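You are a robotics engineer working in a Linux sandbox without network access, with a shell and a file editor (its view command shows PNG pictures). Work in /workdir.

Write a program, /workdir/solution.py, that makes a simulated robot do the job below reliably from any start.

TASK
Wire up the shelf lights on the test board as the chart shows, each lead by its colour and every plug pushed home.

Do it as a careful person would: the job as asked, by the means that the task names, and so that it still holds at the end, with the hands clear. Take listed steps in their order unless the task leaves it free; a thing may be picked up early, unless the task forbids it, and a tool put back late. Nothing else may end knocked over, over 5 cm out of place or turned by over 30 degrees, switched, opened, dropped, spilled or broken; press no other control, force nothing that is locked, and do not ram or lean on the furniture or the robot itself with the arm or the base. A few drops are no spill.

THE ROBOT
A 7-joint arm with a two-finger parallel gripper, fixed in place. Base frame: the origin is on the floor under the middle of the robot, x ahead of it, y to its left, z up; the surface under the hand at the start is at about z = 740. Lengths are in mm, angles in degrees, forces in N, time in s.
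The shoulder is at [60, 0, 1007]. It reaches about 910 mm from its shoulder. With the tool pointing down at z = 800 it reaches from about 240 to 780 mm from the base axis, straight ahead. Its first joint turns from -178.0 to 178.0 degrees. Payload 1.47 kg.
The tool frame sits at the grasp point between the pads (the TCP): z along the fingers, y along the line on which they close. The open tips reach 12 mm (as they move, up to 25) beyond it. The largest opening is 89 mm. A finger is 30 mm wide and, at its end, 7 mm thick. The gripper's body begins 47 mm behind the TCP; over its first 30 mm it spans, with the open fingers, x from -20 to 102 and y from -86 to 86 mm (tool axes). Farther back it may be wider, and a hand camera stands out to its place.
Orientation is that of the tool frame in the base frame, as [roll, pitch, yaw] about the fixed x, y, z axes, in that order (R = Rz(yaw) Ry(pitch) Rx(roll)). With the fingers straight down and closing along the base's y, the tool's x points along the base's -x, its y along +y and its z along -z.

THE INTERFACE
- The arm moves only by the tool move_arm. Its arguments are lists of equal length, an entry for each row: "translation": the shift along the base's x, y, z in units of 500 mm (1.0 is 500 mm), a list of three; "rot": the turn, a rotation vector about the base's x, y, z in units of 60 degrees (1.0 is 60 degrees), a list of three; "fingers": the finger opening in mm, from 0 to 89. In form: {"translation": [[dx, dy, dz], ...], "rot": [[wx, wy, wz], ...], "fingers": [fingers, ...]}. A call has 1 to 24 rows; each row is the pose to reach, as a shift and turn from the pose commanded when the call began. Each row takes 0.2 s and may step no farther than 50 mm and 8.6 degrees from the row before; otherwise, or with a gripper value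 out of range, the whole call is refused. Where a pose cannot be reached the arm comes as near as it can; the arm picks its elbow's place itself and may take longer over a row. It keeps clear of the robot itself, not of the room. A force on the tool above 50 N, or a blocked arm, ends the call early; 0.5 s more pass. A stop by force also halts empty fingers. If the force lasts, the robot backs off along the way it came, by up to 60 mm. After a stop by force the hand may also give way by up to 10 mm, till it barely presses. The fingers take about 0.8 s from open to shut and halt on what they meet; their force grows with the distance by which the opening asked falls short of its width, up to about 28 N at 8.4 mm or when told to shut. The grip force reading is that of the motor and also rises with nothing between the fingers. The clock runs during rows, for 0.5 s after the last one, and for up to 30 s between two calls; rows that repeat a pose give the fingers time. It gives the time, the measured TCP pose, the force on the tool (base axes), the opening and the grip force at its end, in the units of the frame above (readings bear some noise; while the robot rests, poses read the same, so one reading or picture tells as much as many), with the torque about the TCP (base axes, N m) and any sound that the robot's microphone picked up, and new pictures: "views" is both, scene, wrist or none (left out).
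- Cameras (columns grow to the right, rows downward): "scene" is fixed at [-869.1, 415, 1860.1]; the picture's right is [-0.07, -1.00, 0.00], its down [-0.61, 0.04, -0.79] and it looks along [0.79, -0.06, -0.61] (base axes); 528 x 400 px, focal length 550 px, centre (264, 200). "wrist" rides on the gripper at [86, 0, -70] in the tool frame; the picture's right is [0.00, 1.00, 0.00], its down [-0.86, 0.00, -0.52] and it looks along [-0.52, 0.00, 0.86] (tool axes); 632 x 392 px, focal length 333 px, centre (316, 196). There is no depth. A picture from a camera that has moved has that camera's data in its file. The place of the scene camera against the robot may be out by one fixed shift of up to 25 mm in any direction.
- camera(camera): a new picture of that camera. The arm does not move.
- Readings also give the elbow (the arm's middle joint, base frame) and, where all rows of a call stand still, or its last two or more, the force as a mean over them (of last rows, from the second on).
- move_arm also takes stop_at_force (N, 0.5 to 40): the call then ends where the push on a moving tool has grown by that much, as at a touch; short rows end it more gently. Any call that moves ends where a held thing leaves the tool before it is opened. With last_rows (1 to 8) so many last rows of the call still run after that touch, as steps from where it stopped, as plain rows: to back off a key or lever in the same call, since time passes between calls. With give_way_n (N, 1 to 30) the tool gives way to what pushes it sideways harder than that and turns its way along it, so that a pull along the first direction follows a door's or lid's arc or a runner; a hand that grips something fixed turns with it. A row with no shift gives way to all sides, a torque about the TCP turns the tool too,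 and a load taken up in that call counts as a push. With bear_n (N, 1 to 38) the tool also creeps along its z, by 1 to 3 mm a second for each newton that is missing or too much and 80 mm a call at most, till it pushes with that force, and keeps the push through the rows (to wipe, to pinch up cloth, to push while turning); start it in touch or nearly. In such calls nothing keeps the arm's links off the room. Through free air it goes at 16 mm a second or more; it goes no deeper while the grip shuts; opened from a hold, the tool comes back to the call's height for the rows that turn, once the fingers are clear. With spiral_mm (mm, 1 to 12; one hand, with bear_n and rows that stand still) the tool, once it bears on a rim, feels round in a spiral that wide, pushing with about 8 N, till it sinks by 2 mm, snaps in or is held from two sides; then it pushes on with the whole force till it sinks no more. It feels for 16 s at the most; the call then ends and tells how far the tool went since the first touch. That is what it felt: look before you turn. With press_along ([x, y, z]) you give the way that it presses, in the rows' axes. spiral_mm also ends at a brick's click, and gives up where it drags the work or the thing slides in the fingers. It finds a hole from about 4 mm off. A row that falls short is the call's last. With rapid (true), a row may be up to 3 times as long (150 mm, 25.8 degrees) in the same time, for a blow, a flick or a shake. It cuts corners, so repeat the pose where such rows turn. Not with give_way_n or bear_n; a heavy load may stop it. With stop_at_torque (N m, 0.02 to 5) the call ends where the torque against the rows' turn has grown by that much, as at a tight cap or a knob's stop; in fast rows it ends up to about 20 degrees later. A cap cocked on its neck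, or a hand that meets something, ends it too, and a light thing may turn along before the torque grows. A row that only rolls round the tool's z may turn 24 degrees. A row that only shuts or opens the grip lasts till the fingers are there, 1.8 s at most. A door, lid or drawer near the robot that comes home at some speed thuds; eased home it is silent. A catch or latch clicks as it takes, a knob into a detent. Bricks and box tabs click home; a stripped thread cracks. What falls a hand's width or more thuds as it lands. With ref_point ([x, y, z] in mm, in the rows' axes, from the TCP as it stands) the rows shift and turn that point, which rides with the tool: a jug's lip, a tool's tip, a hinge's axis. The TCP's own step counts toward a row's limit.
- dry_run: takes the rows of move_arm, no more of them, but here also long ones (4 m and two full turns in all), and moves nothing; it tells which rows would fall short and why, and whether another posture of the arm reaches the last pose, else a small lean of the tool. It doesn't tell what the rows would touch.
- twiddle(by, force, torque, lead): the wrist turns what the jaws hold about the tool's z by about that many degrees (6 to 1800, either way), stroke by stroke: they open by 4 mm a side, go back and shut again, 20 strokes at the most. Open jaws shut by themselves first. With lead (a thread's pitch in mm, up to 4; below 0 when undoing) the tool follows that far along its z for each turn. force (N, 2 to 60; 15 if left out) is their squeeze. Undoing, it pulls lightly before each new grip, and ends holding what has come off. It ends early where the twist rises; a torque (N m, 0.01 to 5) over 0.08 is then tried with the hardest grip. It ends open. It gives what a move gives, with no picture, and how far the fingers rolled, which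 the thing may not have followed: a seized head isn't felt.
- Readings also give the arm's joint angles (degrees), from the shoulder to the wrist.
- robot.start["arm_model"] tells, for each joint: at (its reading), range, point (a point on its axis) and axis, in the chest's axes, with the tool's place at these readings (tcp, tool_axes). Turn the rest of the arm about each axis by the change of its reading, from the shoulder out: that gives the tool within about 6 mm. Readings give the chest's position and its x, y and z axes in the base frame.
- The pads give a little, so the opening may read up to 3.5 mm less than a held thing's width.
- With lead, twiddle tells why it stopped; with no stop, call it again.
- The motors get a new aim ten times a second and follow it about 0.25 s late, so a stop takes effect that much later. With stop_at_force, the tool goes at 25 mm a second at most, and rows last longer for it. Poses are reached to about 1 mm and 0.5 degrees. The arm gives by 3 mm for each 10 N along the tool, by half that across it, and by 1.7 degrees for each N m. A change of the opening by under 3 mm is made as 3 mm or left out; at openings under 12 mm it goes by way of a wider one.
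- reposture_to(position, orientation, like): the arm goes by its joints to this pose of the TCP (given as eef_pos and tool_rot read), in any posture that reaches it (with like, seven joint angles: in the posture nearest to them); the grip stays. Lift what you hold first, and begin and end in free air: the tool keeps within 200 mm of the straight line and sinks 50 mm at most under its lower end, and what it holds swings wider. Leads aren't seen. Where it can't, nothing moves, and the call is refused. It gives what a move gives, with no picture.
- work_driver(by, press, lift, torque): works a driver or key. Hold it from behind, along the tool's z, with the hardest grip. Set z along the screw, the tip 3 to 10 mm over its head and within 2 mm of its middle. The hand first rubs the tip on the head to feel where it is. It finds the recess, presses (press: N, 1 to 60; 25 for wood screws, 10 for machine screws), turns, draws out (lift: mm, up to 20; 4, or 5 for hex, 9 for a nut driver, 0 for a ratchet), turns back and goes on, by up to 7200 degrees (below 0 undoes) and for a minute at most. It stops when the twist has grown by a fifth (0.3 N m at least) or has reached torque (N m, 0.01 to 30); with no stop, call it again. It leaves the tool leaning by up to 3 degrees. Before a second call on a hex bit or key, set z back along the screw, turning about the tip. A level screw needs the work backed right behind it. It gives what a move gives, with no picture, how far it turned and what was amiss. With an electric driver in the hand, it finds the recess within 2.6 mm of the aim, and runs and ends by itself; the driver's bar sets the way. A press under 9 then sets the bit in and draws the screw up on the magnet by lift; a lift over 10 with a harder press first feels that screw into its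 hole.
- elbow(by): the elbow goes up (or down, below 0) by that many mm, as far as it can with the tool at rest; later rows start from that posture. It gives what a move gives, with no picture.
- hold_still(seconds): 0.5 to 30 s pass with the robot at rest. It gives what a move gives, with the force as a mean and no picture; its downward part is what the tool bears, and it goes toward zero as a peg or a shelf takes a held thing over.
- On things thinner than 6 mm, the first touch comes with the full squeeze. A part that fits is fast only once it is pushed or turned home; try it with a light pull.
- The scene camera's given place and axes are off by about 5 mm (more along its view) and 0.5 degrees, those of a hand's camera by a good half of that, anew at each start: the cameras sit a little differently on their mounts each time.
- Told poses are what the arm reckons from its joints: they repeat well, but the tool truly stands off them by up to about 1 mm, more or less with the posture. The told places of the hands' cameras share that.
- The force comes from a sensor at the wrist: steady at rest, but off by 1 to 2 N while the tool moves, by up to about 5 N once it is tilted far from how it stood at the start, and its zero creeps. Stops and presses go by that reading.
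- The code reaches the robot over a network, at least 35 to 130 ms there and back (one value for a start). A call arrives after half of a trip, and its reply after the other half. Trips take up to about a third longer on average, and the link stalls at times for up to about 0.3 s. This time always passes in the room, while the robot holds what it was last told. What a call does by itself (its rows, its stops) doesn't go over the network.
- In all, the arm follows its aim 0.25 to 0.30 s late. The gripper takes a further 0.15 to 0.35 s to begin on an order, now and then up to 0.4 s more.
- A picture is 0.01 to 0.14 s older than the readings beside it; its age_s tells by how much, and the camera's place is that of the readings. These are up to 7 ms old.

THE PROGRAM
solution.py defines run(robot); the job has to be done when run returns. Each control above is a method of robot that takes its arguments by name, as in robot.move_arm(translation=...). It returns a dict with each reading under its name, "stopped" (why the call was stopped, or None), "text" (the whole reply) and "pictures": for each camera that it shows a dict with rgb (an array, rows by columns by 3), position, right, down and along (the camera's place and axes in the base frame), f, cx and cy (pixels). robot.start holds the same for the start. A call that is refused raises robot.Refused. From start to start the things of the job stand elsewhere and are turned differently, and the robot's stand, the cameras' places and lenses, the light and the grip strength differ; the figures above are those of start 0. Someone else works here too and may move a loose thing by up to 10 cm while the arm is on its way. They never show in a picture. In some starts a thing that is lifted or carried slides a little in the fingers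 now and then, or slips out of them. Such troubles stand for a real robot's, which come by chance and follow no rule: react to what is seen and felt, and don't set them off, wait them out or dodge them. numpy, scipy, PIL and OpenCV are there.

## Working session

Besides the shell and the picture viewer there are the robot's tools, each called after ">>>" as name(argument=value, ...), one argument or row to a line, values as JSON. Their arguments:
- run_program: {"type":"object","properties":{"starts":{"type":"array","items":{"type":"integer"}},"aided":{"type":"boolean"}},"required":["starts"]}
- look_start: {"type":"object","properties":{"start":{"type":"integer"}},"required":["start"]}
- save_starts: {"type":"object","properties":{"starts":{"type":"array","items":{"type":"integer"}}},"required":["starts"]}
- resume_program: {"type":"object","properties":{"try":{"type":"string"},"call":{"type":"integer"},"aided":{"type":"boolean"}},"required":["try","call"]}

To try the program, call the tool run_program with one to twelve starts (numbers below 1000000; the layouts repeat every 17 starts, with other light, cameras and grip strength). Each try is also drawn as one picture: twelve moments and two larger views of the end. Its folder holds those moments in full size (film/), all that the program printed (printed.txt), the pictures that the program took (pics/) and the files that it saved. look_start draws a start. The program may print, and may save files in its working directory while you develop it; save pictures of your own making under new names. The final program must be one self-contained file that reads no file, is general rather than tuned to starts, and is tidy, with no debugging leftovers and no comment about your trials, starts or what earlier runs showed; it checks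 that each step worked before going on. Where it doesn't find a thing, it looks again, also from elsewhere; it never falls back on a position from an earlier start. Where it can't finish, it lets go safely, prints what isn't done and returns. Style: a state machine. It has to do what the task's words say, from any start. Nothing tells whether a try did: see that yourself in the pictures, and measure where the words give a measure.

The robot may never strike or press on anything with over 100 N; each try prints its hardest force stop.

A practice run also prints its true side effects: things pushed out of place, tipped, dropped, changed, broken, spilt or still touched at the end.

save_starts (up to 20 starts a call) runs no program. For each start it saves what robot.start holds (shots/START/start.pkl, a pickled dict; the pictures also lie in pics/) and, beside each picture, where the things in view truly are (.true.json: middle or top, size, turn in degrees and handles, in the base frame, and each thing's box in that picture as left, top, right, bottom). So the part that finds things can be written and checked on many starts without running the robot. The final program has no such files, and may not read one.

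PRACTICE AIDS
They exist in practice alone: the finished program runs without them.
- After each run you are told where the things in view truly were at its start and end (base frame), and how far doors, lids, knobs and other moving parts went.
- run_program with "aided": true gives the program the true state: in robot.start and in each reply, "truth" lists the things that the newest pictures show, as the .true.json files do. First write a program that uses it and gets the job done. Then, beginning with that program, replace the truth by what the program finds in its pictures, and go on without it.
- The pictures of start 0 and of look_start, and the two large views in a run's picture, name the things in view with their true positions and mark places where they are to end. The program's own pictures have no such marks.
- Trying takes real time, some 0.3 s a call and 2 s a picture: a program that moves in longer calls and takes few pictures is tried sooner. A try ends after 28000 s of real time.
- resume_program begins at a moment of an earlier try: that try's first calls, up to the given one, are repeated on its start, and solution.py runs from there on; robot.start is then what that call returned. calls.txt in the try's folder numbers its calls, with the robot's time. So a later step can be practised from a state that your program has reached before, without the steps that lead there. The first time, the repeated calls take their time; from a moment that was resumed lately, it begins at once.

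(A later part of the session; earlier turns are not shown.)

View /workdir/tmp/a.png

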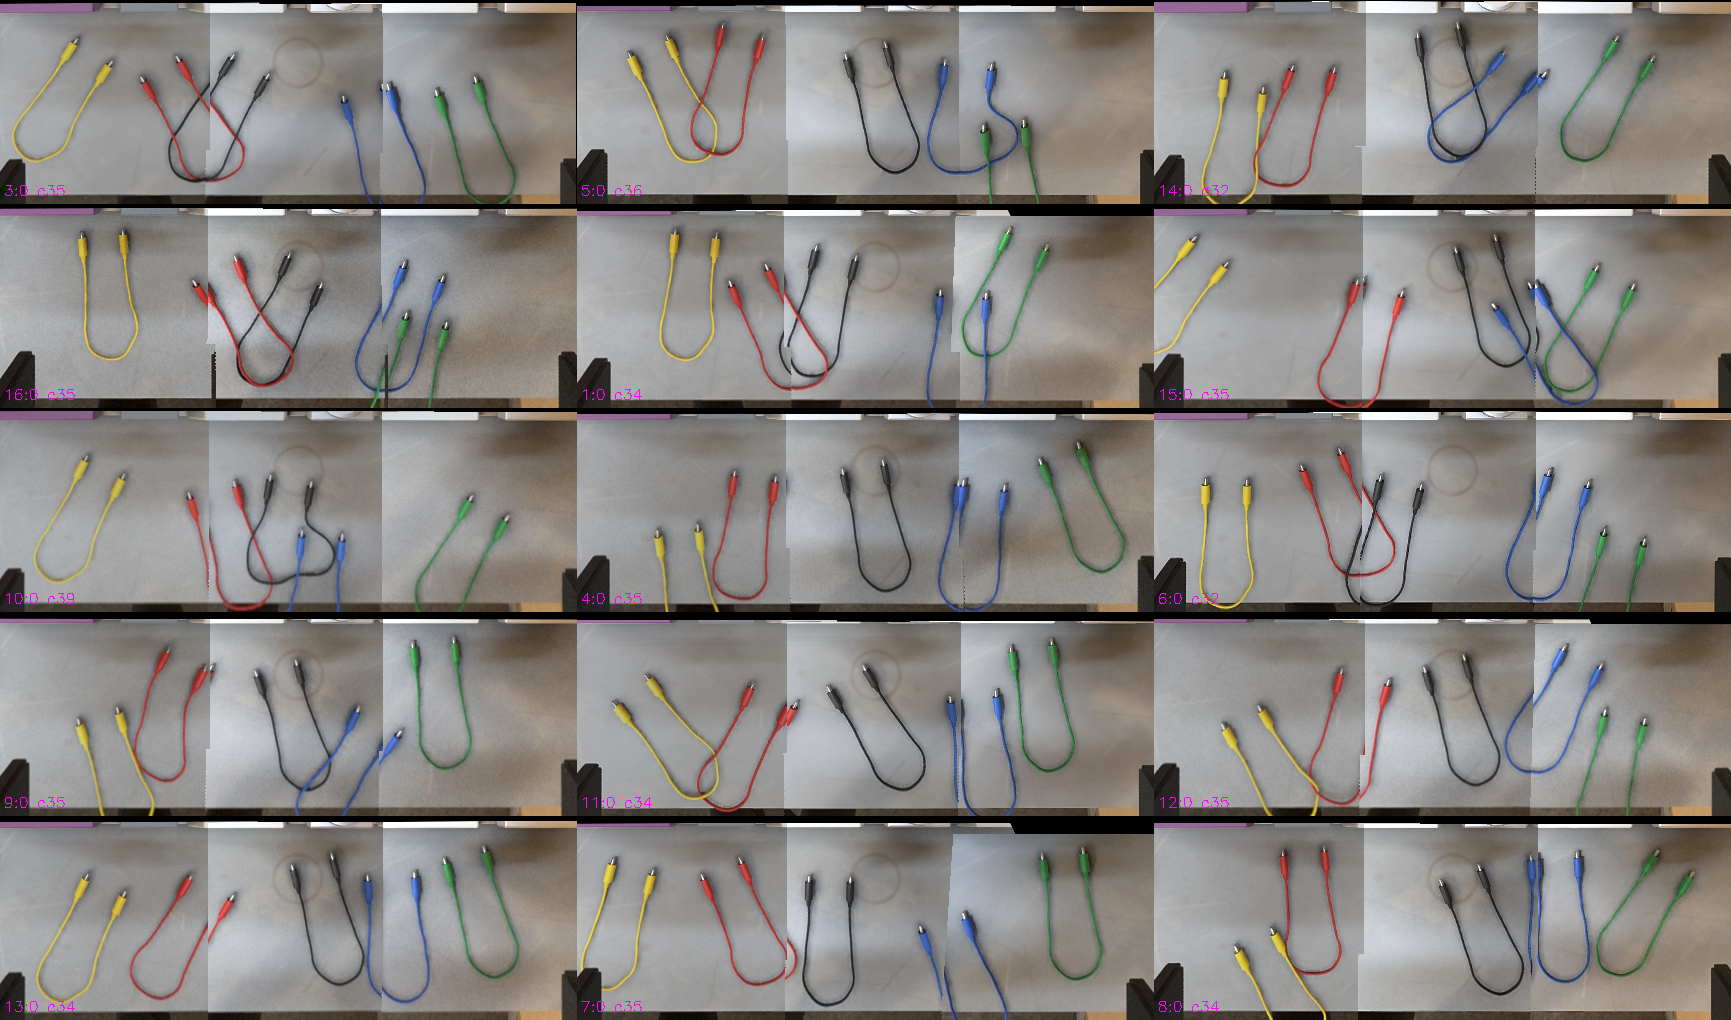

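```bash
cd /workdir && ls -la . src tmp | head -80 && wc -l src/*.py
```

```text
.:
total 128
drwxr-xr-x  9 agent agent  4096 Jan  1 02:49 .
drwxr-xr-x 22 root  root   4096 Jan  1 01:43 ..
drwxr-xr-x  2 agent agent  4096 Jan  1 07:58 __pycache__
-rwxr-xr-x  1 agent agent   321 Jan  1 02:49 build.sh
drwxr-xr-x  2 agent agent  4096 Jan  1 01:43 pics
drwxr-xr-x 41 agent agent  4096 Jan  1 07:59 runs
drwxr-xr-x 19 agent agent  4096 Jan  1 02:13 shots
-rw-r--r--  1 agent agent 79056 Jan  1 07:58 solution.py
drwxr-xr-x  2 agent agent  4096 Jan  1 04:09 src
drwxr-xr-x  3 agent agent  4096 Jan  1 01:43 start0
drwxr-xr-x  2 agent agent  4096 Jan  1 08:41 tmp

src:
total 104
drwxr-xr-x 2 agent agent  4096 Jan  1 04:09 .
drwxr-xr-x 9 agent agent  4096 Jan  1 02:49 ..
-rw-r--r-- 1 agent agent  3920 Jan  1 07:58 a_head.py
-rw-r--r-- 1 agent agent 12148 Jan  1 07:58 b_hand.py
-rw-r--r-- 1 agent agent  6923 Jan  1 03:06 c_board.py
-rw-r--r-- 1 agent agent  2218 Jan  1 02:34 d_chart.py
-rw-r--r-- 1 agent agent  1157 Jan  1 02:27 dev.py
-rw-r--r-- 1 agent agent  8151 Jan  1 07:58 e_plugs.py
-rw-r--r-- 1 agent agent  5610 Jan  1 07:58 f_table.py
-rw-r--r-- 1 agent agent 12348 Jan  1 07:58 g_plan.py
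-rw-r--r-- 1 agent agent 26581 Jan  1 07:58 h_job.py
-rw-r--r-- 1 agent agent  3329 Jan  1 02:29 x_collect.py

tmp:
total 16080
drwxr-xr-x 2 agent agent    4096 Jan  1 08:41 .
drwxr-xr-x 9 agent agent    4096 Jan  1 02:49 ..
-rw-r--r-- 1 agent agent 2635626 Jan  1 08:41 a.png
-rw-r--r-- 1 agent agent 2264319 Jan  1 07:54 b.png
-rw-r--r-- 1 agent agent    1052 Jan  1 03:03 calls.py
-rw-r--r-- 1 agent agent     494 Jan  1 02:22 crop.py
-rw-r--r-- 1 agent agent     340 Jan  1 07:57 ed.py
-rw-r--r-- 1 agent agent    1792 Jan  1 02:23 exp.py
-rw-r--r-- 1 agent agent    2998 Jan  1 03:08 findboard.txt
-rw-r--r-- 1 agent agent     351 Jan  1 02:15 geo.py
-rw-r--r-- 1 agent agent     617 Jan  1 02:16 grid.py
-rw-r--r-- 1 agent agent    1707 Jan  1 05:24 h1.py
-rw-r--r-- 1 agent agent    1200 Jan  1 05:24 h2.py
-rw-r--r-- 1 agent agent     793 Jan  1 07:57 h3.py
-rw-r--r-- 1 agent agent     560 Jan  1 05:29 h4.py
-rw-r--r-- 1 agent agent     802 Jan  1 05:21 held.py
-rw-r--r-- 1 agent agent    1225 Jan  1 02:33 load.py
-rw-r--r-- 1 agent agent    1458 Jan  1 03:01 mos.py
-rw-r--r-- 1 agent agent     920 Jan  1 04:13 plan.py
-rwxr-xr-x 1 agent agent     559 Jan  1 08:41 s.sh
-rw-r--r-- 1 agent agent 2837715 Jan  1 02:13 s0.png
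-rw-r--r-- 1 agent agent 2598984 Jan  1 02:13 s1.png
-rw-r--r-- 1 agent agent     508 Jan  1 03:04 slide.py
-rw-r--r-- 1 agent agent    1030 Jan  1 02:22 t1.py
-rw-r--r-- 1 agent agent    1590 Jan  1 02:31 t2.py
-rw-r--r-- 1 agent agent    1424 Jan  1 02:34 t3.py
-rw-r--r-- 1 agent agent     888 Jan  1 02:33 t4.py
-rw-r--r-- 1 agent agent     960 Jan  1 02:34 t5.py
-rw-r--r-- 1 agent agent     799 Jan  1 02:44 t6.py
-rw-r--r-- 1 agent agent    2402 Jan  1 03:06 t7.py
-rw-r--r-- 1 agent agent    1071 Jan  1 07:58 tr.py
-rw-r--r-- 1 agent agent   79056 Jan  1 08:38 v5_dev.py
-rw-r--r-- 1 agent agent    3173 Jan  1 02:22 vis.py
-rw-r--r-- 1 agent agent 3112409 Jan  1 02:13 w0.png
-rw-r--r-- 1 agent agent 2813618 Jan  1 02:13 w1.png
  114 src/a_head.py
  254 src/b_hand.py
  159 src/c_board.py
   47 src/d_chart.py
   26 src/dev.py
  179 src/e_plugs.py
  103 src/f_table.py
  223 src/g_plan.py
  549 src/h_job.py
   66 src/x_collect.py
 1720 total
```

```bash
cd /workdir && cat src/a_head.py src/b_hand.py
```

```text
"""Wire up the shelf lights on the test board as the chart shows.

The robot finds the row of sockets, reads the chart, and then takes one plug
after the other from the table and pushes it into its socket until it clicks.
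Lengths are in mm, angles in degrees, forces in N.
"""
import itertools
from collections import Counter
from dataclasses import dataclass
from enum import Enum, auto
from functools import cached_property

import cv2
import numpy as np
from scipy.ndimage import map_coordinates
from scipy.optimize import least_squares
from scipy.spatial import Delaunay
from scipy.spatial.transform import Rotation

COLOURS = ("red", "yellow", "blue", "green", "black")
SHADED_COLOURS = ((0.85, 0.15, 0.1), (0.9, 0.55, 0.05), (0.3, 0.5, 0.8), (0.3, 0.8, 0.25), (0.55, 0.5, 0.45))
SOCKET_COUNT = 2 * len(COLOURS)
UP = np.array([0.0, 0.0, 1.0])

# Sizes of the parts.
TABLE_GUESS = 740.0     # only to aim the first looks
SOCKET_HEIGHT = 44.0    # above the table
PLUG_RADIUS = 6.0
BODY_HALF = 13.5        # the plug's body reaches this far from its middle
PLUG_HALF = 24.3        # the pin ends this far ahead, the strain relief behind
PIN_RADIUS = 2.75
RELIEF_RADIUS = 3.3
CORD_RADIUS = 1.8
SEATED_GAP = 13.5       # from the face to the middle of a plug that is home
ENTERED_GAP = 21.0      # the same, once the pin is surely in the hole

# Sizes of the arm and the hand.
UPPER_ARM = 297.7
FOREARM = 351.1
ARM_SPAN = 640.0        # shoulder to wrist, nearly stretched
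SHOULDER_ZERO = 10.2    # the upper arm's lean when joint 2 reads zero
ELBOW_ZERO = 22.9       # what joint 4 reads when the arm is straight
WRIST_OFFSET = 76.0
TOOL_LENGTH = 247.0     # wrist to TCP
FINGER_REACH = 25.0     # tips of nearly shut fingers beyond the TCP
FINGER_HALF = 15.0
FINGER_THICK = 7.0
WRIST_RANGE = 165.0
STIFFNESS = 3.5         # N for each mm that the arm gives, at most
CAMERA_AHEAD = 86.0
CAMERA_ABOVE = 70.0
WIDE_OPEN = 88.0

NARROW = 21.0           # opening that passes round a plug
LOW_TIPS = 1.3          # finger tips above the table, to take a plug
HIGH_TIPS = 4.2         # the same where a cord lies beside it
PINCH_BACK = 6.0        # the fingers hold a plug this far behind its middle
LOOP_DEPTH = 185.0      # a plugged lead lies within this distance of the faces
PARKING_MARGIN = 65.0   # from a parked plug to the table's edge
TUG = 6.0               # a cord that pulls this hard is caught
MOST_MOVES = 45
PLUG_MATCH = 0.45       # least outline score of a plug


# --------------------------------------------------------------------------
# Geometry
# --------------------------------------------------------------------------

def heading(angle):
    """Level unit vector at this angle from the base's x."""
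    a = np.radians(angle)
    return np.stack([np.cos(a), np.sin(a), np.zeros_like(a)], axis=-1)


def angle_of(vector):
    return float(np.degrees(np.arctan2(vector[1], vector[0])))


def wrap(angle):
    return (angle + 180.0) % 360.0 - 180.0


def unit(vector):
    return vector / np.linalg.norm(vector, axis=-1, keepdims=True)


def turn_about(axis, angle):
    return Rotation.from_rotvec(np.asarray(axis) * angle, degrees=True).as_matrix()


def rotation_vector(matrix):
    return Rotation.from_matrix(matrix).as_rotvec(degrees=True)


def tool_axes(yaw, pitch=0.0, roll=0.0):
    """Fingers down with the camera's side toward yaw; pitch swings them that
    way, and roll swings them to the left of it."""
    lean = turn_about([1, 0, 0], roll) @ turn_about([0, 1, 0], -pitch)
    return turn_about(UP, yaw) @ lean @ np.diag([1.0, -1.0, -1.0])


def measured_pose(reading):
    axes = Rotation.from_euler("xyz", reading["tool_rot"], degrees=True).as_matrix()
    return np.array(reading["eef_pos"], float), axes


def steps(reach, step):
    return np.arange(-reach, reach + step / 2.0, step)


def ramp(value, low, high):
    return np.clip((value - low) / (high - low), 0.0, 1.0)


# --------------------------------------------------------------------------
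# The hand and its camera
# --------------------------------------------------------------------------

class View:
    """A picture of the hand camera, with the pose that it was taken from."""

    def __init__(self, reading, mount):
        picture = reading["pictures"]["wrist"]
        self.rgb = np.asarray(picture["rgb"], np.float32)
        self.focal = picture["f"]
        self.centre = np.array([picture["cx"], picture["cy"]]) - 0.5
        self.told_place = np.array(picture["position"], float)
        self.told_axes = Rotation.from_matrix(np.column_stack(
            [picture["right"], picture["down"], picture["along"]])).as_matrix()
        self.tcp, self.tool = measured_pose(reading)
        self.opening = reading["width"]
        self.set_mount(mount)

    def set_mount(self, mount):
        """Correct the camera's told pose by a shift and a turn in its own axes."""
        self.place = self.told_place + self.told_axes @ mount[:3]
        self.axes = self.told_axes @ turn_about(mount[3:], 1.0)

    def project(self, points):
        local = (np.asarray(points) - self.place) @ self.axes
        return local[..., :2] / np.maximum(local[..., 2:], 1e-3) * self.focal + self.centre

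    def rays(self, pixels):
        flat = (np.asarray(pixels, float) - self.centre) / self.focal
        return unit(np.concatenate([flat, np.ones_like(flat[..., :1])], axis=-1)) @ self.axes.T

    def on_level(self, pixels, height):
        rays = self.rays(pixels)
        return self.place + rays * (height - self.place[2]) / np.minimum(rays[..., 2:], -1e-3)

    def sample(self, image, points):
        """The image's values where these points show; zero outside the picture."""
        pixels = self.project(points).astype(np.float32)
        shape = pixels.shape[:-1]
        pixels = pixels.reshape(-1, shape[-1], 2)
        values = cv2.remap(image, pixels[..., 0], pixels[..., 1], cv2.INTER_LINEAR)
        return values.reshape(shape + image.shape[2:])

    @cached_property
    def clear(self):
        """1 where the picture shows the room, 0 where it shows the fingers."""
        clear = np.ones(self.rgb.shape[:2], np.float32)
        tip = FINGER_REACH - 13.0 * (self.opening / WIDE_OPEN) ** 2.5
        for side in (-1.0, 1.0):
            for reach, thickness, depths in ((16.0, 9.0, (1.0, -25.0)), (17.0, 15.0, (-14.0, -40.0)),
                                             (16.0, 34.0, (-36.0, -56.0))):
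                box = np.array([[x, side * (self.opening / 2.0 + y), tip + z] for x in (-reach, reach)
                                for y in (-1.0, thickness) for z in depths])
                pixels = self.project(self.tcp + box @ self.tool.T)
                cv2.fillConvexPoly(clear, cv2.convexHull(pixels.round().astype(np.int32)), 0.0)
        return cv2.erode(clear, np.ones((7, 7), np.uint8))

    @cached_property
    def balanced(self):
        """The picture without its colour cast, as told by the grey and white things in it."""
        top = self.rgb.max(axis=-1)
        grey = self.rgb[(np.ptp(self.rgb, axis=-1) < 0.3 * top) & (top > 60.0)]
        if len(grey) < 1000:
            return self.rgb
        return self.rgb / np.median(grey / grey.mean(axis=-1, keepdims=True), axis=0)

    @cached_property
    def darkness(self):
        """Rises by about one from the table to a black lead, whatever the light."""
        return (-2.2 * np.log(self.balanced.mean(axis=-1) + 8.0)).astype(np.float32)

    @cached_property
    def colours(self):
        """For each lead colour, how well each pixel matches it, from 0 to 1."""
        red, green, blue = np.moveaxis(cv2.GaussianBlur(self.balanced, None, 0.6), -1, 0)
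        light = np.maximum(np.maximum(red, green), blue)
        top = light + 10.0
        maps = {"red": ramp((red - np.maximum(green, blue)) / top, 0.3, 0.5),
                "yellow": ramp((np.minimum(red, green) - blue) / top, 0.3, 0.5)
                * ramp(green / top, 0.62, 0.72),
                "blue": ramp((blue - np.maximum(red, green)) / top, 0.14, 0.3),
                "green": ramp((green - np.maximum(red, blue)) / top, 0.12, 0.3)}
        coloured = cv2.dilate(np.max(list(maps.values()), axis=0), np.ones((5, 5), np.uint8))
        ground = self._ground(cv2.GaussianBlur(light, None, 1.5), 20.0)
        maps["black"] = ramp(light / (ground + 1.0), 0.8, 0.55) * (1.0 - coloured)
        return {colour: (match * self.clear).astype(np.float32) for colour, match in maps.items()}

    @cached_property
    def tint(self):
        """How well each pixel matches any of the bright lead colours."""
        return np.max([self.colours[colour] for colour in COLOURS if colour != "black"], axis=0)

    @cached_property
    def cords(self):
        """As colours, but black only where it is as thin as a cord, which shadows are not."""
        light = cv2.GaussianBlur(self.balanced.max(axis=-1) * (1.0 - self.tint), None, 0.8)
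        thin = ramp(light / (self._ground(light, 8.0) + 1.0), 0.75, 0.55)
        return dict(self.colours, black=(thin * self.colours["black"]).astype(np.float32))

    def _ground(self, light, width):
        """The brightness without the dark things that are narrower than this."""
        size = int(width * self.focal / max(self.place[2] - TABLE_GUESS, 100.0)) | 1
        return cv2.morphologyEx(light, cv2.MORPH_CLOSE,
                                cv2.getStructuringElement(cv2.MORPH_ELLIPSE, (size, size)))


class Hand:
    """Moves the tool and keeps track of the commanded pose."""

    def __init__(self, robot):
        self.robot = robot
        self.reading = robot.start
        self.opening = WIDE_OPEN
        self.mount = np.zeros(6)
        self.sounds = []
        self.shoulder = (np.array(robot.start["chest position"])
                         + np.array(robot.start["arm_model"]["point"][0]))
        self.adopt_measured_pose()

    def adopt_measured_pose(self):
        self.place, self.axes = self.measured

    @property
    def measured(self):
        return measured_pose(self.reading)

    @property
    def width(self):
        return self.reading["width"]

    @property
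    def force(self):
        return np.array(self.reading["ft_force"], float)

    def bearing(self, point):
        return angle_of(point - self.shoulder)

    def _wrist(self, place, axes):
        """Where the wrist is at this pose, seen from the shoulder."""
        arm = place - TOOL_LENGTH * axes[:, 2] - self.shoulder
        return arm - WRIST_OFFSET * unit(arm - (arm @ axes[:, 2]) * axes[:, 2])

    def excess_reach(self, place, axes):
        """By how much this pose lies beyond the arm's reach."""
        return np.linalg.norm(self._wrist(place, axes)) - ARM_SPAN

    def within_reach(self, place, axes, spare=15.0):
        """The place, drawn toward the shoulder as far as needed."""
        inward = -heading(self.bearing(place))
        while self.excess_reach(place, axes) > -spare:
            place = place + 2.0 * inward
        return place

    def _swing(self, place, axes):
        """The turn about the vertical to these axes that the last joint allows."""
        joint = self.reading["joint angles"][6]
        now = angle_of(self.axes[:, 1])
        swing = wrap(angle_of(axes[:, 1]) - now)
        travel = wrap(self.bearing(place) - self.bearing(self.place))
        return swing + 360.0 * round((joint + travel - swing) / 360.0)

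    def move(self, place=None, axes=None, opening=None, step=40.0, settle=0, look=False,
             **options):
        """Go straight to a pose. Returns False if the move ended early."""
        place = self.place if place is None else np.array(place, float)
        axes = self.axes if axes is None else axes
        self.opening = self.opening if opening is None else opening
        origin, first = self.place, self.axes
        swing = self._swing(place, axes)
        lean = rotation_vector(turn_about(UP, -swing) @ axes @ first.T)
        count = int(np.ceil(max(np.linalg.norm(place - origin) / step,
                                np.hypot(abs(swing) + abs(lean[2]), np.linalg.norm(lean)) / 8.0,
                                1.0)))
        shares = list(np.arange(1, count + 1) / count) + [1.0] * settle
        path = [(origin + s * (place - origin),
                 turn_about(UP, s * swing) @ turn_about(lean, s) @ first) for s in shares]
        for begin in range(0, len(path), 20):
            rows = path[begin:begin + 20]
            if look and begin + 20 >= len(path):
                options["views"] = "wrist"
            self._note(self.robot.move_arm(
                translation=[((p - self.place) / 500.0).tolist() for p, _ in rows],
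                rot=[(rotation_vector(a @ self.axes.T) / 60.0).tolist() for _, a in rows],
                fingers=[float(self.opening)] * len(rows), **options))
            self.place, self.axes = rows[-1]
            if self.reading["stopped"] or self._astray():
                self.adopt_measured_pose()
            if self.reading["stopped"]:
                return False
        return True

    def _astray(self):
        """Whether the tool rests, with no load, somewhere else than it was sent."""
        place, axes = self.measured
        return np.linalg.norm(self.force) < 3.0 and (
            np.linalg.norm(place - self.place) > 3.0
            or np.linalg.norm(rotation_vector(axes @ self.axes.T)) > 0.8)

    def aim(self, place, axes, **options):
        """Go to a pose, then make up for what the arm falls short of it. False if it met something."""
        if not self.move(place, axes, settle=1, **options):
            return False
        for _ in range(2):
            error = place - self.measured[0]
            if np.linalg.norm(error) > 0.5 and not self.move(self.place + error, axes, settle=1, **options):
                return False
        return True

    def _easy_posture(self, place, axes):
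        """Joint angles for about this pose, with the elbow up and the forearm not rolled."""
        wrist = self._wrist(place, axes)
        span = min(np.linalg.norm(wrist), ARM_SPAN)
        at_shoulder, at_wrist = (np.degrees(np.arccos((near ** 2 + span ** 2 - far ** 2) / (2 * near * span)))
                                 for near, far in itertools.permutations((UPPER_ARM, FOREARM)))
        bearing = self.bearing(place)
        raised = np.degrees(np.arccos(wrist[2] / np.linalg.norm(wrist))) - at_shoulder - SHOULDER_ZERO
        bent = at_shoulder + at_wrist + ELBOW_ZERO
        lean = np.degrees(np.arcsin(axes[:, 2] @ heading(bearing)))
        return [bearing, raised, 0.0, bent, 0.0, 180.0 - raised - bent - lean,
                wrap(bearing - angle_of(axes[:, 1]) - 90.0)]

    def travel(self, place, axes):
        """Take the empty hand to a pose high in free air, in an easy posture."""
        like = self._easy_posture(place, axes)
        if abs(self._swing(place, axes)) < 60.0:
            self.move(place, axes, WIDE_OPEN, settle=1)
            if np.abs(np.subtract(like, self.reading["joint angles"])).max() < 20.0:
                return
        elif self.opening < WIDE_OPEN:
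            self.move(opening=WIDE_OPEN)
        try:
            self._note(self.robot.reposture_to(
                position=place.tolist(), like=[float(joint) for joint in like],
                orientation=Rotation.from_matrix(axes).as_euler("xyz", degrees=True).tolist()))
            self.adopt_measured_pose()
        except self.robot.Refused:
            self.move(place, axes, WIDE_OPEN, settle=1)

    def _note(self, reading):
        self.reading = reading
        self.sounds += [line for line in reading["text"].splitlines() if line.startswith("heard")]

    def view(self):
        """The picture from where the hand stands."""
        if "wrist" not in (self.reading.get("pictures") or {}):
            self.reading = dict(self.reading, pictures=self.robot.camera(camera="wrist")["pictures"])
        return View(self.reading, self.mount)

    def look_from(self, place, axes):
        self.travel(self.within_reach(place, axes), axes)
        return self.view()
```

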